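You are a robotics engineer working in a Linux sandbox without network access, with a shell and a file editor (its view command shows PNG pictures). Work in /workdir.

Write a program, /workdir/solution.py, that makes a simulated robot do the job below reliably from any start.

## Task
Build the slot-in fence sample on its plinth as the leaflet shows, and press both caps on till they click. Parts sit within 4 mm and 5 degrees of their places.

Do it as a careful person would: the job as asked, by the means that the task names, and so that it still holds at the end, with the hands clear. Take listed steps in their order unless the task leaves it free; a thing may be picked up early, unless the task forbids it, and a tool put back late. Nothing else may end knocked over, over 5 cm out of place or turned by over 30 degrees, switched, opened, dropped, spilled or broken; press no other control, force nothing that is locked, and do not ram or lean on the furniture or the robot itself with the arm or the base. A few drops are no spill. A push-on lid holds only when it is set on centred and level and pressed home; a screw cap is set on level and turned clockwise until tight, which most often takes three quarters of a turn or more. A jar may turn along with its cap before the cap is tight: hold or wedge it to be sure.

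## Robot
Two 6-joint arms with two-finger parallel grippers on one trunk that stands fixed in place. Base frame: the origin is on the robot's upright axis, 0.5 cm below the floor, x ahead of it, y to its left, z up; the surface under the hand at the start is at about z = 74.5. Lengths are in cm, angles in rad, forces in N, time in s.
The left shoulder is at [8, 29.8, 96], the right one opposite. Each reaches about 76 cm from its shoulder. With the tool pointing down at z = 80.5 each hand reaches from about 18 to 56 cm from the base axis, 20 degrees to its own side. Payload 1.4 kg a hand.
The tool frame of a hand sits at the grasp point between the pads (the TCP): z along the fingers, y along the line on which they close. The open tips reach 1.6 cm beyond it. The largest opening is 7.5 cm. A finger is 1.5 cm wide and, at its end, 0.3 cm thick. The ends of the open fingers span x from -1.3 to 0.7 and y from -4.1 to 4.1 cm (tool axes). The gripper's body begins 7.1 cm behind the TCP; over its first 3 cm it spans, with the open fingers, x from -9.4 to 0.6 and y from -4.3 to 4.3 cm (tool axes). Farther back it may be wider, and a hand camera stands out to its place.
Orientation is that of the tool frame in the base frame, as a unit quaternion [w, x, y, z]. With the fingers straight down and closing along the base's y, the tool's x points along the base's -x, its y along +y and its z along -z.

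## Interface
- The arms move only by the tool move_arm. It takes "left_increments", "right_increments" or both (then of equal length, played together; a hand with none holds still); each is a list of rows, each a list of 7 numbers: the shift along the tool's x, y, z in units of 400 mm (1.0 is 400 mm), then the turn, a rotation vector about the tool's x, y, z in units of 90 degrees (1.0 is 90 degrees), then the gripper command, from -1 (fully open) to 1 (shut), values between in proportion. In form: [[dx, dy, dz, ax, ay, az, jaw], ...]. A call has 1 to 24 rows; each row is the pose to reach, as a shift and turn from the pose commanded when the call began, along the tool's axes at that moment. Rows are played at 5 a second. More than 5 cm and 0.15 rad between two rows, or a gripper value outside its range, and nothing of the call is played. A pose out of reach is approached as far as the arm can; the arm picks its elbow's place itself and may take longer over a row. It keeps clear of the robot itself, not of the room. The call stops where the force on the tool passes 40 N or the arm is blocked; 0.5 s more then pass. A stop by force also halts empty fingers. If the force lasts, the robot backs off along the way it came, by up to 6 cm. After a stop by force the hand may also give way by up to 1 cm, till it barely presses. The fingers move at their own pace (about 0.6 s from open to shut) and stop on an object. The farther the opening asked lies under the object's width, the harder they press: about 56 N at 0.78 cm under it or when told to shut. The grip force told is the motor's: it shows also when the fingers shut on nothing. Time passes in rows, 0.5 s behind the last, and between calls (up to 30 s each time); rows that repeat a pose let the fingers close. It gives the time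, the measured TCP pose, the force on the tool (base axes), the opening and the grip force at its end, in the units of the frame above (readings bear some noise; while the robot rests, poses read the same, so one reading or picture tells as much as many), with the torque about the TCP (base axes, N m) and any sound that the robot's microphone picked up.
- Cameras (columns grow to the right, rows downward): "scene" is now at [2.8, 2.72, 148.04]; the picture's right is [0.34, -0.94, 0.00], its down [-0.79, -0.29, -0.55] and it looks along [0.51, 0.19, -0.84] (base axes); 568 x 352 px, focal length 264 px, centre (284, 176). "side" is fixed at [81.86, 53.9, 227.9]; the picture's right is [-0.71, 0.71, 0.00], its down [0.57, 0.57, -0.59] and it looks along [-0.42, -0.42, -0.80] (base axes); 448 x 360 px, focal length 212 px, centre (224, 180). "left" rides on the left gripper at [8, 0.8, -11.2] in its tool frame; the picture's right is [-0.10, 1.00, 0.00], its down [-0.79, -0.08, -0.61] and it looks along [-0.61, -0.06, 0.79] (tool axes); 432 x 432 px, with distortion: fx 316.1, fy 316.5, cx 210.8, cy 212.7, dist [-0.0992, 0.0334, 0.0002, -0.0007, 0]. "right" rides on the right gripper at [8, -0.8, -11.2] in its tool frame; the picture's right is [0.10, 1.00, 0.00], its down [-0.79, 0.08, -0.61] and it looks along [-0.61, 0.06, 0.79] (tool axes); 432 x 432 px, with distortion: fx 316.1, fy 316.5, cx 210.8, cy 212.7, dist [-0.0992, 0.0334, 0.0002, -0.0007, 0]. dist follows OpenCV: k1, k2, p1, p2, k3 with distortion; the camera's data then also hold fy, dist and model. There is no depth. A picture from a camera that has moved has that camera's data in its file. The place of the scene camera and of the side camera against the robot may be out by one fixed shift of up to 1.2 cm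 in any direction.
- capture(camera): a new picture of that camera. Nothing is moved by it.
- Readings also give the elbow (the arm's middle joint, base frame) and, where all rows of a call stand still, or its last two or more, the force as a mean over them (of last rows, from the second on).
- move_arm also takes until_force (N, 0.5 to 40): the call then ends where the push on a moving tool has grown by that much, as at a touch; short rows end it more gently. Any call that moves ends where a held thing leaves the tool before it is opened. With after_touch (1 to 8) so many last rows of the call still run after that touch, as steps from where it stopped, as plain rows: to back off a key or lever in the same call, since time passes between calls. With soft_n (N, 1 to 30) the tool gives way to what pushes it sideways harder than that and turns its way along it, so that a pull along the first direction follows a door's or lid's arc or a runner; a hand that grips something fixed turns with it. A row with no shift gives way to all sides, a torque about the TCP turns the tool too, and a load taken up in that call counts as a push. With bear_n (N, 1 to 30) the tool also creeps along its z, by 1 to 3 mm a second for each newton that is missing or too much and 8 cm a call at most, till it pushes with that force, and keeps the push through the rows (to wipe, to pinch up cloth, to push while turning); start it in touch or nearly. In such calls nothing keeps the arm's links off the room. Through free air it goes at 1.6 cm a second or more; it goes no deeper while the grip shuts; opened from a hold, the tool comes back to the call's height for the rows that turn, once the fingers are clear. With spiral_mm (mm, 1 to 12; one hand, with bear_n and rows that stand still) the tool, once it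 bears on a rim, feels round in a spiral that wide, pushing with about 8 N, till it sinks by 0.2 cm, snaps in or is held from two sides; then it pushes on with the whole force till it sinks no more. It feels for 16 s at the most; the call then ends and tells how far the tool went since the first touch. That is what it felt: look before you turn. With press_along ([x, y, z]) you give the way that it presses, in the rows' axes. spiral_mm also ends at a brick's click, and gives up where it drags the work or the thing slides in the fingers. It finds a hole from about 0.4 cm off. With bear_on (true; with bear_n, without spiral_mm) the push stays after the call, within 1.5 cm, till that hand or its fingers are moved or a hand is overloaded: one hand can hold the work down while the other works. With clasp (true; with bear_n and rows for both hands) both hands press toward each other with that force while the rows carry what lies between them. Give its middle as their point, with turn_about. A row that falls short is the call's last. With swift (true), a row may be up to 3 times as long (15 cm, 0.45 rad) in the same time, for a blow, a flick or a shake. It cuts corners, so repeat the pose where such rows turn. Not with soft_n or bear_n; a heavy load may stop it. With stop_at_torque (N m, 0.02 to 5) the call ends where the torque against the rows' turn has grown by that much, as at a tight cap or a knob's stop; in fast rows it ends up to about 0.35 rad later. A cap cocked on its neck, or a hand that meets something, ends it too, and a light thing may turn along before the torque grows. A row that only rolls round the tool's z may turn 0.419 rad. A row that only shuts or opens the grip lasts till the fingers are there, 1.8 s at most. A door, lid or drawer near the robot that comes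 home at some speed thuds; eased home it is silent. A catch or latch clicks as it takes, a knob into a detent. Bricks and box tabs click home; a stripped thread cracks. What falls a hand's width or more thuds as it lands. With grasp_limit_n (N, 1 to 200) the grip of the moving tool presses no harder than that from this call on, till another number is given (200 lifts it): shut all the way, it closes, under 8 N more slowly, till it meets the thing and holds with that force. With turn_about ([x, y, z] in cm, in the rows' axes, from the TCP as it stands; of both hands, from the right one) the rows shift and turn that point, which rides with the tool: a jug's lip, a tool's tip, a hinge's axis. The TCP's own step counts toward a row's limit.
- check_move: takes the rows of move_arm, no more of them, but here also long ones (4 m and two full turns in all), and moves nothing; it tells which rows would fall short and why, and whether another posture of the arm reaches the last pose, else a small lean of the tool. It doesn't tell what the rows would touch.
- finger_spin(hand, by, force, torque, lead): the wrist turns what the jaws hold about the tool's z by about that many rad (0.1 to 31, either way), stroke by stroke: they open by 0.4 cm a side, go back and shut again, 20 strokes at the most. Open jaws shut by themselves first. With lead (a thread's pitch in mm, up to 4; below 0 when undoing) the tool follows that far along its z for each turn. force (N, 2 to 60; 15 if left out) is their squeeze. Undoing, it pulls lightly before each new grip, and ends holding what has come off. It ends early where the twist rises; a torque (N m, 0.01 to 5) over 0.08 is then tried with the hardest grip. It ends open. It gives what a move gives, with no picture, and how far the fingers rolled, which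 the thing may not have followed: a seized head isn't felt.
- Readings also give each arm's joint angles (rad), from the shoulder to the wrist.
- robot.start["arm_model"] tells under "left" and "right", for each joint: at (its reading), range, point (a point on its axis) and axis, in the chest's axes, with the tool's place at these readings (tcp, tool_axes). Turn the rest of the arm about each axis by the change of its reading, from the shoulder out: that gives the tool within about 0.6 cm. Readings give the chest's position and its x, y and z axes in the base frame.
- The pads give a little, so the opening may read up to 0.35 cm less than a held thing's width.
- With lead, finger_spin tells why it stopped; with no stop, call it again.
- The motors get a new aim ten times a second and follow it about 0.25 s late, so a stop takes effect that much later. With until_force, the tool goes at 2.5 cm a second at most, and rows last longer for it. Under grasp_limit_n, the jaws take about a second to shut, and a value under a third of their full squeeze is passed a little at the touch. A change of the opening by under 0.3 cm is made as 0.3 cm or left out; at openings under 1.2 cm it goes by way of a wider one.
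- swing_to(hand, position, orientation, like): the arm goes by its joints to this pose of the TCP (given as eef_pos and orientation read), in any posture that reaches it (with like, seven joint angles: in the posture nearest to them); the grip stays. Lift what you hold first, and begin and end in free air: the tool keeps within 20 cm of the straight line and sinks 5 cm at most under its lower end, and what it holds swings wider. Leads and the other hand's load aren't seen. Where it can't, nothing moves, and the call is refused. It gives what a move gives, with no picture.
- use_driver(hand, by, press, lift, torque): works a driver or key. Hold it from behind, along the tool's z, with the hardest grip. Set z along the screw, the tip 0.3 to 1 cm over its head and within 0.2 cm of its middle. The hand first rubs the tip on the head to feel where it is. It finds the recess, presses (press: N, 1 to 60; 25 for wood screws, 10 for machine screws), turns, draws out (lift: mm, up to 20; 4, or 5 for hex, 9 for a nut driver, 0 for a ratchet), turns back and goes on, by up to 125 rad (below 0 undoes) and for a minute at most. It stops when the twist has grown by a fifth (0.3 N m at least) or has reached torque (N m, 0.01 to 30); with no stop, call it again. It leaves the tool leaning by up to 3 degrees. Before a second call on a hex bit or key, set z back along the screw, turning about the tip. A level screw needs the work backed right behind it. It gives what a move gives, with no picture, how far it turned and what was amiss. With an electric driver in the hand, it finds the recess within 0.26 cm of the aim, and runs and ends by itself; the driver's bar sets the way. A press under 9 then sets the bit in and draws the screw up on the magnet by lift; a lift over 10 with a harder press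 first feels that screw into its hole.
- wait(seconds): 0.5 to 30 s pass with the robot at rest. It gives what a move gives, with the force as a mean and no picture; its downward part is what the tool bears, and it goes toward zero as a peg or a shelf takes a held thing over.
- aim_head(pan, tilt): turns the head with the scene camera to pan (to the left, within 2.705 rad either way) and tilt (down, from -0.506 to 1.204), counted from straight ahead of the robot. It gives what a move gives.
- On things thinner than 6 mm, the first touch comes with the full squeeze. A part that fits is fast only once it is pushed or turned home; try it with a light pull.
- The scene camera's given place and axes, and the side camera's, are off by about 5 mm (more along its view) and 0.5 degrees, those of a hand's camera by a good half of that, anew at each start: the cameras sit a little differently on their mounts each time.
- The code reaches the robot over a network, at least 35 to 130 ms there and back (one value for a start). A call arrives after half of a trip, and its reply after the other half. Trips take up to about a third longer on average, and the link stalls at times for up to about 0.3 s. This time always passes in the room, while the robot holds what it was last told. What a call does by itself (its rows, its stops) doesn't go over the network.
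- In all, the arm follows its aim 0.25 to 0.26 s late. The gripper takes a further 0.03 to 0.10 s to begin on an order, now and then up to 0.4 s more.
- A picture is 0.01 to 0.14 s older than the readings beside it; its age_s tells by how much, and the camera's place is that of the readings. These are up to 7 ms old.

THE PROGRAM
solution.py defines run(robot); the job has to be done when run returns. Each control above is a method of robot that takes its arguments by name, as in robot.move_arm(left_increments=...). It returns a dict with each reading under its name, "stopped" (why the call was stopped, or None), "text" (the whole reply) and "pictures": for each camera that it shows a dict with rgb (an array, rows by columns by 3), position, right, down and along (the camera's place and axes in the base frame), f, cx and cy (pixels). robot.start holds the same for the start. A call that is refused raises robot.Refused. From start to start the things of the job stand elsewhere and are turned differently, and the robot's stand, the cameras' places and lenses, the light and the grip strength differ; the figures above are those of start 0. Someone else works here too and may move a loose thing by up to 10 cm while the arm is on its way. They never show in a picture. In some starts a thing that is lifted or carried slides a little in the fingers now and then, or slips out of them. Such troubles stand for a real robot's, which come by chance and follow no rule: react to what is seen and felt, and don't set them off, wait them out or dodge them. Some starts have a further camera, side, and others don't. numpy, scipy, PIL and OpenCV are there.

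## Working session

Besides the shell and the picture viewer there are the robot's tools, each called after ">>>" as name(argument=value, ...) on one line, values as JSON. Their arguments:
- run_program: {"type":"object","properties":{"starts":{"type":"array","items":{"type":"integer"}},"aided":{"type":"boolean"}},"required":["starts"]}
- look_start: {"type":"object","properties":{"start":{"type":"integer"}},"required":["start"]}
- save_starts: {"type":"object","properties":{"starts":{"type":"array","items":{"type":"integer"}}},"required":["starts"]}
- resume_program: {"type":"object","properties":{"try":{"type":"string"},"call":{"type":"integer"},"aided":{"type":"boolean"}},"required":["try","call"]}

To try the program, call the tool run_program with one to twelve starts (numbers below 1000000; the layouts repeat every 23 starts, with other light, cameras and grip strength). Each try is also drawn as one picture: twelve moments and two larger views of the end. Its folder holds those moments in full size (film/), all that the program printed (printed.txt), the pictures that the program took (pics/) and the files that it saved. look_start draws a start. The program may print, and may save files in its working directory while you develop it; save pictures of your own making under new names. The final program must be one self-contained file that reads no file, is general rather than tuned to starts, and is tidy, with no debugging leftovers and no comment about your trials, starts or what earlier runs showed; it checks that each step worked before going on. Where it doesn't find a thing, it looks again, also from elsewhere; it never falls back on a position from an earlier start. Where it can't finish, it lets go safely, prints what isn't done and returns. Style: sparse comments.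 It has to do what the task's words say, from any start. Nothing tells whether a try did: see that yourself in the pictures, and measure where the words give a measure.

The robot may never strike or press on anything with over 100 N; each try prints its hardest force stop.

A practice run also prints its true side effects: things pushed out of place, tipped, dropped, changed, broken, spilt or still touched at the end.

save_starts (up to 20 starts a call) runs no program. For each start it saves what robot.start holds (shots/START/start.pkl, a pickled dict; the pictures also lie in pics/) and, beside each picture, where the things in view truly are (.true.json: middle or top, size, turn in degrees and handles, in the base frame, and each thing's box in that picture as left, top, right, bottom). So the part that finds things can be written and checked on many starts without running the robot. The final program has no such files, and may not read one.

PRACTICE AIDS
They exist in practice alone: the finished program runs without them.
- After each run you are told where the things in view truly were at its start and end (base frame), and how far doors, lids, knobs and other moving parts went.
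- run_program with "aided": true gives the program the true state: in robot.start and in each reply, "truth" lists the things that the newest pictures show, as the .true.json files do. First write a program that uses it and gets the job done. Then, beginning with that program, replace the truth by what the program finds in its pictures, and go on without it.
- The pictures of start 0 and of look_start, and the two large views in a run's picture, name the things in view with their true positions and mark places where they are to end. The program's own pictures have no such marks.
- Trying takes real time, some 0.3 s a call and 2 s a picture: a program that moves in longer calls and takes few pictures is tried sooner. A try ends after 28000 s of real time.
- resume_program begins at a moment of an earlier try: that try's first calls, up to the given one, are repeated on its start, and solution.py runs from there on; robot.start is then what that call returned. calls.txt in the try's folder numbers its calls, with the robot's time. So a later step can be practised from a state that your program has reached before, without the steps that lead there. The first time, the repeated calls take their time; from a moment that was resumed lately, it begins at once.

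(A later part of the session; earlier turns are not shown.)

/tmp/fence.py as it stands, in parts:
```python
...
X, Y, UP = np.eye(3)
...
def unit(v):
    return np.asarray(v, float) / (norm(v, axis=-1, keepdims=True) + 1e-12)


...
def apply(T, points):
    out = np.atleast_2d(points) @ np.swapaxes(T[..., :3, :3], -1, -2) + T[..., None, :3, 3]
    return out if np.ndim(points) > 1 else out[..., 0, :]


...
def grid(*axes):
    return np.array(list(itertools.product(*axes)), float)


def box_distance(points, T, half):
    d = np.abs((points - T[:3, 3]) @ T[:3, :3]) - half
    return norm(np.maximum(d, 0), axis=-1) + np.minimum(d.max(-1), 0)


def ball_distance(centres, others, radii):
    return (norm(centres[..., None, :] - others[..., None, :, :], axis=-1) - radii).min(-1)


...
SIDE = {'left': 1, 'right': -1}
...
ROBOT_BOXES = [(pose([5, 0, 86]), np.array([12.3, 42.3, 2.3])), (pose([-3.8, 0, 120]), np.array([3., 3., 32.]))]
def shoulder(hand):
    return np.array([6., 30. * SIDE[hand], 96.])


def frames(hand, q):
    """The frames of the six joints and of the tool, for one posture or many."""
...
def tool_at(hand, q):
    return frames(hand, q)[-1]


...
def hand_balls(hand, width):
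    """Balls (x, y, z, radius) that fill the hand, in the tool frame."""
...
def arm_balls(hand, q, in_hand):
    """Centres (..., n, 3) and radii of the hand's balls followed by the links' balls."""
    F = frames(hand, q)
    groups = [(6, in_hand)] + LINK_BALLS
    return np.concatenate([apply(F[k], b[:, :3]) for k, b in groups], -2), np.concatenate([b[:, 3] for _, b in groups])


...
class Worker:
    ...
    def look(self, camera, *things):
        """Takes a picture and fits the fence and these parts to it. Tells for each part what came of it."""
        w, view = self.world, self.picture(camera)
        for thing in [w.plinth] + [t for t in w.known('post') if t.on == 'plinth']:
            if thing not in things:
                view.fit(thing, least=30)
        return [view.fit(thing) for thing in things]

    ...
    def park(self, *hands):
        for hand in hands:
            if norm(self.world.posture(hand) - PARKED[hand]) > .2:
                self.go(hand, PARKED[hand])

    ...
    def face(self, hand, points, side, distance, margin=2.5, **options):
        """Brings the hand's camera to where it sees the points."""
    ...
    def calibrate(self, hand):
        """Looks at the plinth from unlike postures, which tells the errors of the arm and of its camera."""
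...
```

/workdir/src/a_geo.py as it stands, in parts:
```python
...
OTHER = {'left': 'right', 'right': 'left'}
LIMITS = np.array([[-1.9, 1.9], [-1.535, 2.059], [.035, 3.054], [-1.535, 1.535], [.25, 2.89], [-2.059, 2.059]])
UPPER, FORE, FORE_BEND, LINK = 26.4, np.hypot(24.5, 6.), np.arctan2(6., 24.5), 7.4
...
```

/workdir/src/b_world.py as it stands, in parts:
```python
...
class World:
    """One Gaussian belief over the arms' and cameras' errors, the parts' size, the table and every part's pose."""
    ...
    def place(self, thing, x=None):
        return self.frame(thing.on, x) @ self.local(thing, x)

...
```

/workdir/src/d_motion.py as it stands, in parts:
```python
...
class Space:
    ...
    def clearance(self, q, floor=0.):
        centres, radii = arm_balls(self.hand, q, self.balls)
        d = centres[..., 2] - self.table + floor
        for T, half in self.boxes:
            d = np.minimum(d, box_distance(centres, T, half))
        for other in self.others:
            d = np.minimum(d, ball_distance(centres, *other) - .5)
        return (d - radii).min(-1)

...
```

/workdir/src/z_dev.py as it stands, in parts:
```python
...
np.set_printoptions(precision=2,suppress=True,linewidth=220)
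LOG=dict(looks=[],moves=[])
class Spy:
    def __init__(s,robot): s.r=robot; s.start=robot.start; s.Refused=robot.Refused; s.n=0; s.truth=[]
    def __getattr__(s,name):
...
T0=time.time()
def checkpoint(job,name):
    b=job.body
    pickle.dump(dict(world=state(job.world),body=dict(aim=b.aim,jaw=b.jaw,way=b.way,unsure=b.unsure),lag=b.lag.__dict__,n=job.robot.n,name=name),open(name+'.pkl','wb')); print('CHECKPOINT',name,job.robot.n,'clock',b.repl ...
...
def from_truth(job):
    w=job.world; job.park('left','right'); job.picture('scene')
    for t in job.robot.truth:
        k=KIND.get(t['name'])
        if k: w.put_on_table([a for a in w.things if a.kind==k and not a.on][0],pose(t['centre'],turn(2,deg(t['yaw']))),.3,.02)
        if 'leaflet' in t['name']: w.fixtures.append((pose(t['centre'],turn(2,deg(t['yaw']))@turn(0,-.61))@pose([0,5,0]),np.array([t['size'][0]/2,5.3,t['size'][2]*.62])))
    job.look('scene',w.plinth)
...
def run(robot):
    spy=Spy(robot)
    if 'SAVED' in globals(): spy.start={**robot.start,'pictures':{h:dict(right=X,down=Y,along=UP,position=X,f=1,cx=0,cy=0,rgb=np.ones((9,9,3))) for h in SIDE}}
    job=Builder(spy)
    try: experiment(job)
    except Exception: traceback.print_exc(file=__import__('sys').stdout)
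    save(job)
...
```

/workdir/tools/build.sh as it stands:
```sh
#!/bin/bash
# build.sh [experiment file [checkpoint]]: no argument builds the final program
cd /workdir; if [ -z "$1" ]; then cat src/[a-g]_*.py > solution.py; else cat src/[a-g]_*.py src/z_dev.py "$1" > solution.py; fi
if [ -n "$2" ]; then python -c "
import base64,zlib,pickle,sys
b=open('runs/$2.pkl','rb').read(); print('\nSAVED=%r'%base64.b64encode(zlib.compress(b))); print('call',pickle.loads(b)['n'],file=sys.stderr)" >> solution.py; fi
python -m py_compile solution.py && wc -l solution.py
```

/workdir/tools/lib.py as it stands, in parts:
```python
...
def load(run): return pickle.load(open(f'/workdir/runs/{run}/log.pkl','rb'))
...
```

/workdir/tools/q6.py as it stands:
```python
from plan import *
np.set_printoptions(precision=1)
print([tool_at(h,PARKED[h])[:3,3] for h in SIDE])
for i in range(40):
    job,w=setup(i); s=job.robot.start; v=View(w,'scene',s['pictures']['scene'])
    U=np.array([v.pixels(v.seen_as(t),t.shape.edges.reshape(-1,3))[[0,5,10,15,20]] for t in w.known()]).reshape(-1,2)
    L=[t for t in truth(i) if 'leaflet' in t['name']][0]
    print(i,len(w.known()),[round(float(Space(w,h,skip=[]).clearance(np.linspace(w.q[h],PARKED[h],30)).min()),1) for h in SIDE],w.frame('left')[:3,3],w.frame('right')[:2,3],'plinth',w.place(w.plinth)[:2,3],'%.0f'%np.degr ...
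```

View /workdir/start0/pics/000_scene.png

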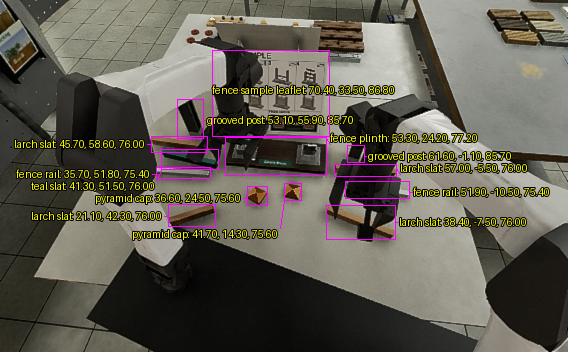

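```bash
cd /workdir/tools; export OMP_NUM_THREADS=1; sed -i '/L=\[t for t in truth/d' q6.py; python q6.py
```

```text
[array([ 10.6,  56.7, 106. ]), array([ 18.3, -54.1, 106. ])]
0 12 [11.3, 10.9] [32.8 27.3 97.1] [27.5 -2.4] plinth [53.3 24.2] -76 posts [53.1 55.9] [61.6 -1.1] [0.353, 0.991] [140  82] [406 242] [568 352]
1 12 [11.3, 10.9] [32.  23.4 96.1] [32.5 -8.2] plinth [55.8 17.4] -68 posts [68.7 45.1] [63.3 -4.2] [-0.012, 1.044] [122  84] [346 206] [568 352]
2 12 [11.3, 10.8] [34.5 34.5 96.1] [27.2 -1.1] plinth [54.1 25.4] -78 posts [56.6 54.6] [74.5  4.8] [0.232, 1.025] [105  55] [381 222] [568 352]
3 12 [11.2, 10.7] [34.4 19.3 96.2] [26.4 -6.5] plinth [56.4 16.2] -78 posts [62.2 40.4] [62.3 -7.2] [0.171, 0.997] [136  84] [399 254] [568 352]
4 12 [11.1, 11.0] [37.1 28.9 95.8] [27.1 -2.8] plinth [53.9 22.6] -76 posts [57.9 46.8] [67.1 -6. ] [0.15, 1.014] [105  81] [373 245] [568 352]
5 12 [11.2, 11.2] [35.3 26.1 97.2] [26.8 -6.2] plinth [56.5 16. ] -93 posts [61.6 46.2] [63.1 -7.2] [0.22, 0.944] [136  91] [410 229] [568 352]
6 12 [11.0, 10.3] [31.8 10.  96.7] [ 25.7 -47.1] plinth [59.6  4. ] -97 posts [69.4 34.1] [ 57.7 -25.9] [0.002, 0.96] [137  84] [412 242] [568 352]
7 12 [11.1, 11.3] [22.6 50.1 99.1] [26.2 -7.2] plinth [56.9 14.3] -74 posts [61.8 42.2] [ 66.9 -15.3] [0.223, 1.005] [147  86] [403 230] [568 352]
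8 12 [11.3, 11.2] [27.3 45.3 96.3] [ 30.9 -12.5] plinth [60.7  3.3] -96 posts [70.2 34.5] [ 67.9 -24.2] [-0.089, 1.155] [144  51] [362 179] [568 352]
9 12 [11.3, 11.3] [30.8 12.7 95.6] [ 29.7 -15.3] plinth [55.8  8.1] -93 posts [68.4 31.7] [ 61.6 -21.2] [0.12, 0.881] [177 126] [392 266] [568 352]
10 12 [11.3, 10.8] [ 28.3  27.9 100. ] [27.3 -1.3] plinth [52.5 21.3] -79 posts [61.7 50. ] [62.4 -0.2] [0.314, 0.97] [146  86] [393 242] [568 352]
11 12 [11.3, 11.0] [33.1 21.8 96.6] [26.4 -6.2] plinth [56.1 16.1] -82 posts [64.6 39.2] [67.9 -9.5] [0.307, 0.922] [166  96] [422 238] [568 352]
12 12 [11.3, 11.0] [ 29.2  26.9 101.2] [27.1 -5. ] plinth [56.  20.3] -80 posts [56.2 54.9] [67.  -2.8] [0.276, 0.96] [119  92] [413 236] [568 352]
13 12 [11.3, 11.2] [30.4 14.2 95.5] [ 31.  -11.9] plinth [56.9  3. ] -99 posts [73.4 28.1] [ 58.3 -19.1] [-0.007, 0.929] [162 109] [387 252] [568 352]
14 12 [11.3, 10.9] [34.1 20.5 96.9] [32.3 -9.1] plinth [57.9 13.3] -82 posts [66.5 39.1] [ 62.9 -12.1] [0.145, 0.956] [123  79] [417 260] [568 352]
15 12 [11.3, 11.2] [ 32.2  22.8 101.3] [26.9 -5.9] plinth [54.  14.7] -81 posts [62.7 39.9] [ 61.9 -13.1] [0.251, 1.014] [155  88] [388 233] [568 352]
16 12 [11.1, 11.1] [35.5 17.8 96.2] [ 31.7 -10.7] plinth [58.5  7.9] -85 posts [73.3 33.1] [ 70.  -21.2] [0.133, 1.042] [126  41] [413 230] [568 352]
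17 12 [11.3, 11.3] [ 24.2  48.3 102.1] [26.  -7.7] plinth [60.8  7.6] -91 posts [68.2 38.1] [ 61.3 -17.3] [0.171, 0.944] [147  90] [394 247] [568 352]
18 12 [11.3, 10.9] [31.5 23.8 96.4] [26.4 -6.3] plinth [54.1 16.9] -83 posts [65.7 46.4] [65.9 -6.7] [0.188, 0.976] [145  89] [394 246] [568 352]
19 12 [11.3, 10.9] [30.8 24.7 99.4] [27.4 -2.4] plinth [50.8 25. ] -70 posts [58.4 53.1] [61.6  2.1] [0.475, 1.051] [162  47] [433 232] [568 352]
20 12 [11.3, 11.0] [ 29.6  26.5 102.7] [27.1 -3.3] plinth [53.2 24. ] -81 posts [57.3 47.8] [70.9  3.1] [0.417, 1.047] [146  52] [427 239] [568 352]
21 12 [11.3, 10.8] [32.1 21.9 95.5] [32.6 -7.6] plinth [53.1 16. ] -89 posts [64.2 42.6] [ 72.5 -11.8] [0.086, 0.986] [139  95] [378 226] [568 352]
22 12 [9.7, 11.2] [24.1 48.8 96.9] [26.8 -6. ] plinth [57.2 12.8] -83 posts [72.  40.4] [ 64.2 -20.1] [0.175, 0.976] [138  63] [428 237] [568 352]
23 12 [11.3, 10.9] [27.8 28.3 97. ] [27.3 -2.2] plinth [53.3 24.2] -76 posts [53.1 55.9] [61.6 -1.1] [0.278, 0.939] [144 112] [381 252] [568 352]
24 12 [11.3, 10.9] [35.6 28.9 96.1] [26.7 -6.3] plinth [55.8 17.4] -68 posts [68.7 45.1] [63.3 -4.2] [0.257, 0.972] [153  75] [404 245] [568 352]
25 12 [11.3, 10.7] [31.9 23.6 96. ] [27.2 -0.6] plinth [54.1 25.4] -78 posts [56.6 54.6] [74.5  4.8] [0.37, 1.038] [134  54] [411 230] [568 352]
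26 12 [11.3, 10.8] [33.6 25.5 96.2] [32.4 -8.3] plinth [56.4 16.2] -78 posts [62.2 40.4] [62.3 -7.2] [0.218, 1.004] [152  83] [403 246] [568 352]
27 12 [11.3, 11.1] [28.9 27.3 98.3] [27.  -5.1] plinth [53.9 22.6] -76 posts [57.9 46.8] [67.1 -6. ] [0.41, 1.045] [161  60] [426 235] [568 352]
28 12 [11.3, 11.2] [33.6 21.1 97.3] [26.6 -6.8] plinth [56.5 16. ] -93 posts [61.6 46.2] [63.1 -7.2] [0.243, 0.949] [167 103] [391 216] [568 352]
29 12 [11.3, 11.2] [30.3 13.5 96.7] [ 34.2 -19.7] plinth [59.6  3.9] -97 posts [69.4 34.1] [ 57.7 -25.9] [0.082, 0.976] [147  70] [433 242] [568 352]
30 12 [11.2, 11.0] [34.4 19.7 95.7] [27.  -3.1] plinth [56.9 14.3] -74 posts [61.8 42.2] [ 66.9 -15.3] [0.108, 0.873] [123 133] [382 266] [568 352]
31 12 [11.0, 11.2] [32.1  9.  96.5] [ 30.9 -12.5] plinth [60.7  3.3] -96 posts [70.2 34.4] [ 67.9 -24.2] [-0.175, 1.011] [124  87] [350 227] [568 352]
32 12 [11.2, 11.1] [31.3 12.  95.7] [ 31.7 -10.3] plinth [55.8  8.1] -93 posts [68.4 31.7] [ 61.6 -21.2] [0.147, 1.004] [152  69] [428 255] [568 352]
33 12 [11.3, 10.9] [ 27.2  19.5 102.6] [27.1 -2.5] plinth [52.5 21.3] -79 posts [61.6 50. ] [62.4 -0.2] [0.435, 1.026] [175  71] [406 234] [568 352]
34 12 [11.2, 11.2] [34.5 19.6 96.6] [26.8 -6.2] plinth [56.1 16.1] -82 posts [64.6 39.3] [67.9 -9.5] [0.037, 0.906] [127 117] [363 246] [568 352]
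35 12 [11.3, 10.8] [ 32.5  22.7 101.5] [27.3 -2. ] plinth [56.  20.3] -80 posts [56.2 54.9] [67.  -2.8] [0.422, 1.035] [179  79] [409 212] [568 352]
36 12 [11.3, 11.1] [ 26.3  46.3 101.8] [ 31.5 -10.9] plinth [56.9  3. ] -99 posts [73.4 28.1] [ 58.3 -19.1] [0.086, 1.031] [171  69] [412 235] [568 352]
37 12 [11.3, 11.2] [33.9 20.8 96.9] [26.7 -7. ] plinth [57.9 13.3] -82 posts [66.5 39.1] [ 62.9 -12.1] [0.154, 0.899] [156 114] [393 261] [568 352]
38 12 [11.3, 11.0] [32.5 22.8 96.3] [32.  -9.5] plinth [54.  14.7] -81 posts [62.7 39.9] [ 61.9 -13.1] [0.127, 1.007] [124  91] [374 227] [568 352]
39 12 [11.2, 11.0] [ 30.9  12.7 100.3] [ 31.9 -10. ] plinth [58.5  7.9] -85 posts [73.3 33.1] [ 70.  -21.2] [0.265, 1.077] [164  38] [427 227] [568 352]
```

```bash
cd /workdir; cat > src/x8.py <<'EOF'
def experiment(job):
    w,body=job.world,job.body
    from_truth(job)
    for h in SIDE: job.calibrate(h)
    print('size',w.size,'table',w.table); checkpoint(job,'cal')
    job.look('scene',*w.things)
    P=w.place(w.plinth)
    for h,x,y in (('left',-27,5),('left',-20,-18),('right',27,5),('right',20,-18),('right',0,-15)):
        pts=apply(P,grid((x-10,x,x+10),(y-9,y,y+9),[1]))
        if h=='right': job.park('left')
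        job.face(h,pts,unit(shoulder(h)-pts.mean(0))+1.2*UP,38,spread=.2,margin=4)
        job.look(h,*w.things)
    print('real',time.time()-T0)
EOF
tools/build.sh src/x8.py
```

```text
1352 solution.py
```

>>> run_program(starts=[23,24,25,26], aided=true)

```text
start 23: the program ran to its end; ended at 123 s after 56 calls; force stops 0; side effects: none; picture: runs/022_start23/film.png
truly, at the start (base frame, cm): fence plinth middle [53.3, 24.2, 77.2], turned -76.0 degrees; grooved post middle [53.1, 55.9, 85.7], turned -74.0 degrees; grooved post middle [61.6, -1.1, 85.7], turned -93.0 degrees; fence rail middle [35.7, 51.8, 75.4], turned -75.0 degrees; larch slat middle [38.4, -7.5, 76.0], turned -94.0 degrees; larch slat middle [21.1, 42.3, 76.0], turned -49.0 degrees; larch slat middle [57.0, -5.5, 76.0], turned -76.0 degrees; teal slat middle [41.3, 51.5, 76.0], turned -85.0 degrees; larch slat middle [45.7, 58.6, 76.0], turned -79.0 degrees; fence rail middle [51.9, -10.5, 75.4], turned -83.0 degrees; pyramid cap middle [36.6, 24.5, 75.6], turned -101.0 degrees; pyramid cap middle [41.7, 14.3, 75.6], turned -83.0 degrees; fence sample leaflet middle [70.4, 33.5, 86.8], turned -73.0 degrees
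truly, at the end (base frame, cm): fence plinth middle [53.3, 24.2, 77.2], turned -76.0 degrees; grooved post middle [53.1, 55.9, 85.7], turned -74.0 degrees; grooved post middle [61.6, -1.1, 85.7], turned -93.0 degrees; fence rail middle [35.7, 51.8, 75.4], turned -75.0 degrees; larch slat middle [38.4, -7.5, 76.0], turned -94.0 degrees; larch slat middle [21.1, 42.3, 76.0], turned -49.0 degrees; larch slat middle [57.0, -5.5, 76.0], turned -76.0 degrees; teal slat middle [41.3, 51.5, 76.0], turned -85.0 degrees; larch slat middle [45.7, 58.6, 76.0], turned -79.0 degrees; fence rail middle [51.9, -10.5, 75.4], turned -83.0 degrees; pyramid cap middle [36.6, 24.5, 75.6], turned -101.0 degrees; pyramid cap middle [41.7, 14.3, 75.6], turned -83.0 degrees
  look 1 @ 6 s | plinth n107 s4.2 1.00 z1
  look 2 @ 8 l | plinth n416 s42.5 0.99 z1
  look 3 @ 10 l | plinth n328 s11.6 0.96 z4
  look 4 @ 13 l | plinth n345 s6.5 1.00 z1
  look 5 @ 15 l | plinth n414 s5.3 1.00 z1
  look 6 @ 18 l | plinth n356 s5.8 0.96 z3
  look 7 @ 20 l | plinth n362 s3.1 0.95 z1
  look 8 @ 23 l | plinth n333 s3.4 1.00 z2
  look 9 @ 28 r | plinth n365 s42.3 0.93 z5
  look 10 @ 30 r | plinth n371 s16.6 0.82 z7
  look 11 @ 32 r | plinth n312 s8.7 0.89 z3
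  look 12 @ 34 r | plinth n317 s4.4 1.00 z1
  look 13 @ 37 r | plinth n320 s8.2 0.94 z9
  look 14 @ 39 r | plinth n297 s4.1 0.91 z1
  look 15 @ 41 r | plinth n309 s3.3 0.85 z2
size 0.9809982125328744 table 74.75254813053567
CHECKPOINT cal 43 clock 98.5 real 79
  look 16 @ 44 s | plinth n107 s0.3 1.00 z0 | post n27 s1.2 1.00 z0 + n22 s0.7 1.00 z1 | post n16 s1.2 1.00 z2 + n24 s0.8 0.78 z4 | rail n30 s0.9 0.95 z1 | larch n36 s1.1 1.00 z5 | larch n31 s1.0 0.86 z1 | larch n30 s0.8 0.95 z4 + n6 s0.9 0.83 z0 | teal n27 s0.9 1.00 z1 + n6 s0.8 1.00 z0 | larch n27 s0.8 1.00 z1 + n6 s0.8 1.00 z0 | rail n31 s0.9 1.00 z3 | cap n16 s0.9 0.92 z2 | cap n16 s0.9 0.80 z1
  look 17 @ 46 l | plinth n139 s2.2 1.00 z12 | post n84 s1.6 0.98 z2 + n104 s1.1 0.90 z1 | rail n64 s1.1 0.60 z3 | teal n81 s0.9 1.00 z0 + n6 s1.0 1.00 z1 | larch n63 s0.9 1.00 z1 + n13 s1.2 1.00 z0 | cap n45 s1.1 1.00 z3
  look 18 @ 48 l | plinth n96 s2.4 0.92 z3 | post n27 s0.4 0.94 z0 + n22 s0.4 1.00 z1 | rail n73 s0.5 0.81 z0 + n15 s2.4 0.71 z0 | larch n107 s1.5 0.94 z1 + n11 s3.0 1.00 z1 | teal n73 s0.3 0.85 z0 + n21 s0.3 0.69 z0 | larch n55 s0.2 0.89 z0 + n12 s0.2 0.62 z0 | cap n66 s0.5 1.00 z0
  look 19 @ 52 r | plinth n117 s2.7 1.00 z1 | post n88 s2.1 0.98 z2 + n119 s1.2 0.79 z2 | larch! n16 s1.4 0.10 z1 | larch n103 s1.2 1.00 z5 + n14 s1.2 0.93 z0 | rail n90 s1.2 0.67 z1 + n11 s3.6 1.00 z0
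  look 20 @ 54 r | plinth n162 s3.6 1.00 z6 | larch n115 s1.2 0.75 z3 + n16 s3.7 0.50 z1 | rail n21 s0.4 0.85 z1 + n9 s0.5 1.00 z1 | cap n51 s0.4 1.00 z1 | cap n56 s0.9 1.00 z1
  look 21 @ 56 r | plinth n149 s2.3 0.87 z6 | post n27 s0.3 1.00 z0 + n22 s0.3 1.00 z0 | rail n45 s0.3 0.80 z0 + n14 s0.3 0.89 z0 | larch n18 s0.3 0.69 z1 + n14 s0.3 0.86 z0 | teal n43 s0.2 1.00 z0 + n23 s0.2 0.94 z0 | larch n37 s0.2 1.00 z0 + n18 s0.2 1.00 z0 | cap n61 s0.3 1.00 z1 | cap n73 s0.4 0.97 z0
real 102.14794874191284

start 24: the program ran to its end; ended at 131 s after 54 calls; force stops 0; side effects: none; picture: runs/022_start24/film.png
truly, at the start (base frame, cm): fence plinth middle [55.8, 17.4, 76.3], turned -68.0 degrees; grooved post middle [68.7, 45.1, 84.7], turned -69.0 degrees; grooved post middle [63.3, -4.2, 84.7], turned -60.0 degrees; fence rail middle [41.0, 45.5, 74.5], turned -81.0 degrees; larch slat middle [38.3, -5.9, 75.1], turned -109.0 degrees; larch slat middle [34.3, 43.2, 75.1], turned -84.0 degrees; larch slat middle [56.8, -15.0, 75.1], turned -78.0 degrees; teal slat middle [47.1, 50.4, 75.1], turned -93.0 degrees; larch slat middle [56.4, 46.6, 75.1], turned -91.0 degrees; fence rail middle [51.6, -16.2, 74.5], turned -87.0 degrees; pyramid cap middle [37.5, 16.3, 74.7], turned -83.0 degrees; pyramid cap middle [40.8, 8.1, 74.7], turned -98.0 degrees
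truly, at the end (base frame, cm): fence plinth middle [55.8, 17.4, 76.3], turned -68.0 degrees; grooved post middle [68.7, 45.1, 84.7], turned -69.0 degrees; grooved post middle [63.3, -4.2, 84.7], turned -60.0 degrees; fence rail middle [41.0, 45.5, 74.5], turned -81.0 degrees; larch slat middle [38.3, -5.9, 75.1], turned -109.0 degrees; larch slat middle [34.3, 43.2, 75.1], turned -84.0 degrees; larch slat middle [56.8, -15.0, 75.1], turned -78.0 degrees; teal slat middle [47.1, 50.4, 75.1], turned -93.0 degrees; larch slat middle [56.4, 46.6, 75.1], turned -91.0 degrees; fence rail middle [51.6, -16.2, 74.5], turned -87.0 degrees; pyramid cap middle [37.5, 16.3, 74.7], turned -83.0 degrees; pyramid cap middle [40.8, 8.1, 74.7], turned -98.0 degrees
  look 1 @ 6 s | plinth n119 s4.6 1.00 z1
  look 2 @ 8 l | plinth n406 s41.4 1.00 z2
  look 3 @ 11 l | plinth n377 s12.7 1.00 z4
  look 4 @ 14 l | plinth n345 s8.0 0.85 z4
  look 5 @ 16 l | plinth n373 s6.5 0.96 z2
  look 6 @ 18 l | plinth n320 s3.6 1.00 z2
  look 7 @ 21 l | plinth n377 s3.9 0.98 z1
  look 8 @ 23 l | plinth n286 s4.0 0.88 z2
  look 9 @ 27 r | plinth n346 s43.2 0.81 z0
  look 10 @ 29 r | plinth n347 s15.7 0.96 z2
  look 11 @ 31 r | plinth n307 s7.4 0.77 z2
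  look 12 @ 33 r | plinth n338 s5.2 1.00 z2
  look 13 @ 36 r | plinth n333 s3.6 0.98 z3
  look 14 @ 38 r | plinth n317 s3.9 0.94 z0
  look 15 @ 40 r | plinth n306 s6.6 0.81 z4
size 0.9826643297134809 table 73.38610247192184
CHECKPOINT cal 42 clock 105.6 real 84
  look 16 @ 43 s | plinth n119 s0.2 1.00 z0 | post n27 s1.2 1.00 z1 + n22 s0.7 1.00 z1 | post n27 s1.3 1.00 z0 + n28 s0.8 1.00 z0 | rail n33 s1.0 0.95 z0 | larch n39 s1.2 1.00 z0 | larch n33 s1.1 1.00 z1 + n6 s1.0 1.00 z2 | larch n33 s0.9 1.00 z0 + n6 s1.1 1.00 z0 | teal n30 s0.9 1.00 z0 + n6 s0.9 1.00 z1 | larch n27 s0.8 1.00 z0 + n6 s0.8 1.00 z0 | rail n36 s1.0 1.00 z0 | cap n18 s1.0 1.00 z0 | cap n18 s1.0 1.00 z0
  look 17 @ 45 l | plinth n126 s3.1 1.00 z7 | post n51 s1.1 1.00 z1 + n26 s0.7 0.80 z0 | rail n86 s0.8 0.81 z1 + n9 s2.7 1.00 z1 | larch n81 s0.8 1.00 z0 + n11 s1.0 1.00 z0 | teal n69 s0.7 0.94 z0 + n12 s0.9 1.00 z1 | larch n77 s0.7 1.00 z0 + n21 s0.9 1.00 z0
  look 18 @ 47 l | plinth n197 s2.1 0.91 z3 | post n20 s0.6 1.00 z0 + n20 s0.4 0.80 z0 | rail n34 s0.4 0.50 z0 + n16 s0.6 1.00 z0 | larch n34 s0.6 0.75 z0 + n14 s2.4 1.00 z0 | larch n79 s0.4 0.96 z1 + n14 s0.4 0.82 z0 | larch n25 s0.2 0.94 z0 + n12 s0.2 0.88 z0 | cap n58 s0.9 1.00 z0 | cap n52 s0.8 1.00 z0
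  look 19 @ 50 r | plinth n85 s3.6 1.00 z1 | post n70 s1.6 0.99 z3 + n103 s0.9 0.95 z1 | larch n71 s1.0 1.00 z0 + n9 s1.1 1.00 z0 | rail n120 s1.2 0.57 z0 + n16 s3.4 0.88 z0
  look 20 @ 52 r | plinth n150 s3.0 0.98 z1 | post n73 s0.6 0.91 z1 + n31 s0.3 0.82 z0 | larch n108 s1.1 0.86 z1 + n9 s0.4 1.00 z0 | larch n105 s0.5 1.00 z1 + n7 s0.4 1.00 z0 | rail n92 s0.3 0.52 z1 + n6 s0.4 1.00 z0 | cap n55 s0.4 0.97 z0
  look 21 @ 54 r | plinth n265 s2.1 0.93 z0 | post n22 s0.3 1.00 z1 + n16 s0.2 1.00 z0 | larch n23 s0.4 1.00 z0 + n8 s0.5 0.75 z0 | larch n42 s0.3 0.97 z0 + n21 s0.3 0.80 z0 | larch n14 s0.3 1.00 z0 + n18 s0.5 0.82 z0 | larch n36 s0.2 0.92 z0 + n15 s0.2 0.89 z0 | cap n60 s0.4 1.00 z0 | cap n68 s0.3 1.00 z0
real 105.78557133674622

start 25: the program ran to its end; ended at 127 s after 56 calls; force stops 0; side effects: none; picture: runs/022_start25/film.png
truly, at the start (base frame, cm): fence plinth middle [54.1, 25.4, 76.3], turned -78.0 degrees; grooved post middle [56.6, 54.6, 84.8], turned -96.0 degrees; grooved post middle [74.5, 4.8, 84.8], turned -57.0 degrees; fence rail middle [28.1, 37.1, 74.5], turned -70.0 degrees; larch slat middle [49.2, -1.4, 75.1], turned -72.0 degrees; larch slat middle [35.0, 53.6, 75.1], turned -74.0 degrees; larch slat middle [58.4, -7.8, 75.1], turned -71.0 degrees; teal slat middle [44.3, 55.6, 75.1], turned -76.0 degrees; larch slat middle [48.3, 57.7, 75.1], turned -71.0 degrees; fence rail middle [38.1, -4.7, 74.5], turned -91.0 degrees; pyramid cap middle [41.6, 32.3, 74.7], turned -92.0 degrees; pyramid cap middle [37.1, 21.4, 74.7], turned -75.0 degrees
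truly, at the end (base frame, cm): fence plinth middle [54.1, 25.4, 76.3], turned -78.0 degrees; grooved post middle [56.6, 54.6, 84.8], turned -96.0 degrees; grooved post middle [74.5, 4.8, 84.8], turned -57.0 degrees; fence rail middle [28.1, 37.1, 74.5], turned -70.0 degrees; larch slat middle [49.2, -1.4, 75.1], turned -72.0 degrees; larch slat middle [35.0, 53.6, 75.1], turned -74.0 degrees; larch slat middle [58.4, -7.8, 75.1], turned -71.0 degrees; teal slat middle [44.3, 55.6, 75.1], turned -76.0 degrees; larch slat middle [48.3, 57.7, 75.1], turned -71.0 degrees; fence rail middle [38.1, -4.7, 74.5], turned -91.0 degrees; pyramid cap middle [41.6, 32.3, 74.7], turned -92.0 degrees; pyramid cap middle [37.1, 21.4, 74.7], turned -75.0 degrees
  look 1 @ 6 s | plinth n136 s5.0 1.00 z1
  look 2 @ 8 l | plinth n359 s39.4 0.99 z1
  look 3 @ 10 l | plinth n332 s9.5 1.00 z2
  look 4 @ 13 l | plinth n323 s6.1 1.00 z1
  look 5 @ 16 l | plinth n346 s5.4 0.94 z3
  look 6 @ 18 l | plinth n330 s6.2 0.70 z2
  look 7 @ 21 l | plinth n342 s3.6 1.00 z3
  look 8 @ 24 l | plinth n344 s3.6 0.86 z1
  look 9 @ 28 r | plinth n350 s43.6 0.98 z1
  look 10 @ 30 r | plinth n323 s10.3 0.73 z1
  look 11 @ 32 r | plinth n327 s5.1 0.80 z6
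  look 12 @ 34 r | plinth n371 s12.3 0.94 z1
  look 13 @ 36 r | plinth n317 s8.6 0.95 z3
  look 14 @ 38 r | plinth n325 s3.8 0.94 z2
  look 15 @ 41 r | plinth n314 s3.3 0.90 z3
size 0.9818203446799189 table 73.61955202191156
CHECKPOINT cal 43 clock 104.0 real 84
  look 16 @ 44 s | plinth n137 s0.2 1.00 z0 | post n33 s1.4 1.00 z3 + n24 s0.7 1.00 z1 | post n33 s1.4 1.00 z1 + n26 s0.8 1.00 z0 | rail n39 s1.2 1.00 z1 | larch n39 s1.1 1.00 z0 + n6 s1.2 1.00 z0 | larch n36 s1.1 1.00 z1 + n7 s1.1 1.00 z0 | larch n36 s1.0 1.00 z0 + n7 s1.1 1.00 z0 | teal n33 s0.9 1.00 z1 + n7 s1.0 1.00 z0 | larch n31 s0.9 0.95 z0 + n7 s1.0 1.00 z0 | rail n42 s1.2 0.89 z0 | cap n19 s1.1 0.88 z0 | cap n22 s1.1 1.00 z0
  look 17 @ 46 l | plinth n143 s3.4 0.97 z2 | post n89 s0.9 1.00 z7 + n29 s0.6 0.57 z0 | larch n36 s1.2 1.00 z0 + n12 s0.8 1.00 z0 | teal n91 s0.8 1.00 z0 + n27 s0.9 1.00 z0 | larch n80 s0.7 0.92 z0 + n23 s0.8 0.88 z0
  look 18 @ 48 l | plinth n77 s2.2 0.97 z1 | rail n103 s1.0 0.76 z2 + n11 s2.9 0.91 z0 | larch n68 s0.5 1.00 z0 + n18 s0.5 0.93 z1 | teal n69 s0.3 1.00 z0 + n18 s0.3 0.80 z0 | larch n58 s0.2 0.91 z0 + n17 s0.2 0.94 z0 | cap n52 s0.8 1.00 z0 | cap n22 s0.8 1.00 z1
  look 19 @ 52 r | plinth n125 s2.9 1.00 z1 | post n96 s1.5 0.97 z2 + n51 s1.1 0.75 z6 | larch n81 s1.0 0.89 z1 + n12 s1.0 0.75 z0 | larch n106 s0.9 1.00 z0 + n14 s1.0 1.00 z0
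  look 20 @ 54 r | plinth n182 s3.3 1.00 z2 | larch n71 s0.4 1.00 z0 + n8 s0.4 1.00 z0 | rail n103 s0.9 0.84 z1 + n11 s3.2 1.00 z0 | cap n32 s0.4 0.93 z1 | cap n33 s0.4 1.00 z0
  look 21 @ 56 r | plinth n156 s2.3 0.87 z2 | post n31 s0.4 1.00 z1 + n23 s0.3 0.55 z0 | rail! n42 s0.4 0.39 z0 | larch n45 s0.3 1.00 z0 + n22 s0.3 0.93 z0 | teal n45 s0.2 1.00 z0 + n22 s0.2 1.00 z0 | larch n43 s0.2 0.89 z0 + n19 s0.2 0.91 z0 | rail n18 s0.5 0.83 z0 + n14 s0.7 0.71 z0 | cap n55 s0.3 0.85 z1 | cap n65 s0.4 1.00 z1
real 105.91939687728882

start 26: the program ran to its end; ended at 96 s after 44 calls; force stops 0; side effects: none; picture: runs/022_start26/film.png
truly, at the start (base frame, cm): fence plinth middle [56.4, 16.2, 76.5], turned -78.0 degrees; grooved post middle [62.2, 40.4, 85.5], turned -122.0 degrees; grooved post middle [62.3, -7.2, 85.5], turned -80.0 degrees; fence rail middle [45.0, 47.5, 74.5], turned -86.0 degrees; larch slat middle [40.6, -7.4, 75.2], turned -52.0 degrees; larch slat middle [27.4, 31.5, 75.2], turned -120.0 degrees; larch slat middle [57.5, -15.5, 75.2], turned -85.0 degrees; teal slat middle [50.3, 48.8, 75.2], turned -80.0 degrees; larch slat middle [55.9, 47.4, 75.2], turned -84.0 degrees; fence rail middle [50.8, -18.2, 74.5], turned -84.0 degrees; pyramid cap middle [42.5, 22.7, 74.7], turned -100.0 degrees; pyramid cap middle [43.7, 7.6, 74.7], turned -74.0 degrees
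truly, at the end (base frame, cm): fence plinth middle [56.4, 16.2, 76.5], turned -78.0 degrees; grooved post middle [62.2, 40.4, 85.5], turned -122.0 degrees; grooved post middle [62.3, -7.2, 85.5], turned -80.0 degrees; fence rail middle [45.0, 47.5, 74.5], turned -86.0 degrees; larch slat middle [40.6, -7.4, 75.2], turned -52.0 degrees; larch slat middle [27.4, 31.5, 75.2], turned -120.0 degrees; larch slat middle [57.5, -15.5, 75.2], turned -85.0 degrees; teal slat middle [50.3, 48.8, 75.2], turned -80.0 degrees; larch slat middle [55.9, 47.4, 75.2], turned -84.0 degrees; fence rail middle [50.8, -18.2, 74.5], turned -84.0 degrees; pyramid cap middle [42.5, 22.7, 74.7], turned -100.0 degrees; pyramid cap middle [43.7, 7.6, 74.7], turned -74.0 degrees
 l | plinth n375 s3.1 0.99 z1
  look 7 @ 18 l | plinth n405 s3.9 0.86 z7
  look 8 @ 21 l | plinth n355 s4.5 0.94 z1
  look 9 @ 25 r | plinth n361 s44.4 0.93 z5
  look 10 @ 27 r | plinth n340 s15.9 0.86 z3
  look 11 @ 29 r | plinth n302 s8.6 0.92 z2
  look 12 @ 31 r | plinth n333 s4.2 0.92 z8
  look 13 @ 34 r | plinth n269 s8.6 0.76 z2
  look 14 @ 36 r | plinth n360 s3.1 0.99 z2
  look 15 @ 38 r | plinth n329 s4.5 0.88 z5
size 1.0535717750100573 table 73.50549876780228
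CHECKPOINT cal 40 clock 87.9 real 73
  look 16 @ 41 s | plinth n126 s0.2 1.00 z0 | post n30 s1.3 1.00 z1 + n24 s0.7 0.83 z1 | post n30 s1.3 0.95 z2 + n26 s0.8 0.91 z1 | rail n33 s0.9 0.95 z0 + n6 s0.9 1.00 z0 | larch n36 s1.2 1.00 z1 + n6 s1.0 1.00 z0 | larch n35 s1.4 0.97 z0 + n8 s1.0 1.00 z1 | larch n36 s0.9 1.00 z1 + n6 s1.0 1.00 z0 | teal n33 s0.8 0.91 z1 + n7 s0.9 1.00 z0 | larch n30 s0.8 0.95 z0 + n7 s0.8 0.80 z0 | rail n36 s1.0 0.96 z1 | cap n19 s1.0 0.88 z0 | cap n18 s0.9 1.00 z0
  look 17 @ 43 l | plinth n83 s3.5 1.00 z3 | post n106 s2.0 1.00 z1 + n69 s1.2 0.75 z1 | rail n113 s1.2 0.56 z1 + n7 s0.9 0.57 z0 | teal n109 s1.1 1.00 z1 + n14 s1.3 0.93 z1 | larch n105 s1.0 1.00 z0 + n18 s1.2 0.94 z1
   ! 44 None {'left hand out of reach, approached as far as the arm can': "row 13 (row 13: the arm would meet the robot's body; short by 1.5 cm and 0.122 rad)"}
Traceback (most recent call last):
  File "solution.py", line 1325, in run
    try: experiment(job)
         ~~~~~~~~~~^^^^^
  File "solution.py", line 1350, in experiment
    job.face(h,pts,unit(shoulder(h)-pts.mean(0))+1.2*UP,38,spread=.2,margin=4)
    ~~~~~~~~^^^^^^^^^^^^^^^^^^^^^^^^^^^^^^^^^^^^^^^^^^^^^^^^^^^^^^^^^^^^^^^^^^
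  File "solution.py", line 948, in face
    if self.body.travel(hand, q, Space(w, hand, [w.posture(OTHER[hand])]), margin):
       ~~~~~~~~~~~~~~~~^^^^^^^^^^^^^^^^^^^^^^^^^^^^^^^^^^^^^^^^^^^^^^^^^^^^^^^^^^^
  File "solution.py", line 832, in travel
    self.follow(hand, np.concatenate([np.r_[leg, leg[-1:]] for leg in legs]))
    ~~~~~~~~~~~^^^^^^^^^^^^^^^^^^^^^^^^^^^^^^^^^^^^^^^^^^^^^^^^^^^^^^^^^^^^^^
  File "solution.py", line 793, in follow
    self.play(hand, aims + aims[-1:])
    ~~~~~~~~~^^^^^^^^^^^^^^^^^^^^^^^^
  File "solution.py", line 1292, in play
    try: _play(s,hand,aims,**kw)
         ~~~~~^^^^^^^^^^^^^^^^^^
  File "solution.py", line 780, in play
    raise Trouble(f'the {hand} arm was stopped: ' + (self.reply['stopped'] or 'out of reach'))
<run_path>.Trouble: the left arm was stopped: out of reach
```

```bash
cd /workdir; python - <<'EOF'
import re
s=open('src/z_dev.py').read()
s=s.replace("LOG=dict(looks=[],moves=[])","""LOG=dict(looks=[],moves=[])
say=print; DEVF=open('dev.txt','w')
def print(*a,**k): say(*a,file=DEVF,flush=True)""")
s=s.replace("except Exception: traceback.print_exc(file=__import__('sys').stdout)","except Exception as e: traceback.print_exc(file=DEVF); DEVF.flush(); say('EXC',repr(e))")
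open('src/z_dev.py','w').write(s)
EOF
cd tools; cat > q7.py <<'EOF'
from lib import *
M=load('022_start26')['moves'][-1]
h=M['h']; A=np.r_[[M['a0']],M['aims']]
w=World(73.5); w.opening={'left':7.5,'right':7.5}
for a in A:
    c,r=arm_balls(h,a,hand_balls(h,7.5)); nh=len(hand_balls(h,7.5))
    d=[ (box_distance(c,*b)-r).min() for b in ROBOT_BOXES]
    F=frames(h,a)
    up=apply(F[1],np.array([(0,0,z) for z in (-4,0,4,8,14,20)]))
    print(a,tool_at(h,a)[:3,3],np.array(d),(ball_distance(c[:nh],up,4.2)-r[:nh]).min())
EOF
python q7.py; cd ..; tools/build.sh src/x8.py
```

```text
[-0.445  0.634  1.02   1.365  1.45   0.533] [45.436 44.108 97.292] [ 9.947 28.354] 13.337525205670126
[-0.518  0.492  1.168  1.358  1.399  0.589] [42.184 44.584 99.418] [10.551 27.918] 13.109432807286808
[-0.587  0.384  1.287  1.358  1.344  0.646] [ 39.437  44.647 100.737] [10.918 27.519] 12.99047995132846
[-0.655  0.275  1.407  1.358  1.29   0.702] [ 36.757  44.374 101.833] [11.199 27.026] 12.917509583348746
[-0.724  0.167  1.526  1.357  1.235  0.758] [ 34.199  43.795 102.694] [11.389 26.449] 12.887957537573904
[-0.792  0.059  1.646  1.357  1.18   0.815] [ 31.817  42.948 103.308] [11.486 25.457] 12.896869237695714
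[-0.861 -0.049  1.765  1.357  1.126  0.871] [ 29.654  41.878 103.67 ] [11.49  22.966] 12.937542454374643
[-0.93  -0.158  1.884  1.357  1.071  0.928] [ 27.744  40.639 103.775] [11.401 20.372] 12.991360785950782
[-0.998 -0.266  2.004  1.357  1.016  0.984] [ 26.114  39.289 103.621] [11.218 17.712] 11.305776579837865
[-1.067 -0.375  2.123  1.339  0.962  1.04 ] [ 24.939  38.19  103.185] [10.945 15.025] 9.859197640885533
[-1.135 -0.483  2.243  1.338  0.907  1.096] [ 23.868  36.805 102.522] [10.584 12.36 ] 7.4315502797806055
[-1.204 -0.592  2.362  1.338  0.852  1.153] [ 23.082  35.497 101.616] [10.138  9.778] 4.724570716900575
[-1.272 -0.701  2.482  1.338  0.798  1.209] [ 22.562  34.325 100.478] [9.614 7.359] 2.4931333550853294
[-1.341 -0.811  2.601  1.338  0.743  1.265] [22.274 33.345 99.126] [8.17  5.215] 0.18394469437723138
[-1.341 -0.811  2.601  1.338  0.743  1.265] [22.274 33.345 99.126] [8.17  5.215] 0.18394469437723138
[-1.341 -0.811  2.601  1.338  0.743  1.265] [22.274 33.345 99.126] [8.17  5.215] 0.18394469437723138
1354 solution.py
```

```bash
cd /workdir; python - <<'EOF'
s=open('src/d_motion.py').read()
s=s.replace("""        d = centres[..., 2] - self.table + floor
""","""        d, n = centres[..., 2] - self.table + floor, len(self.balls)
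        for own in (centres[..., n:n + 3, :], radii[n]), (shoulder(self.hand)[None], 7.):
            d[..., :n] = np.minimum(d[..., :n], ball_distance(centres[..., :n, :], *own))
""")
open('src/d_motion.py','w').write(s)
s=open('src/a_geo.py').read()
s=s.replace("[-1.535, 2.059], [.035","[-.7, 2.059], [.035")
open('src/a_geo.py','w').write(s)
EOF
tools/build.sh src/x8.py
```

```text
1356 solution.py
```

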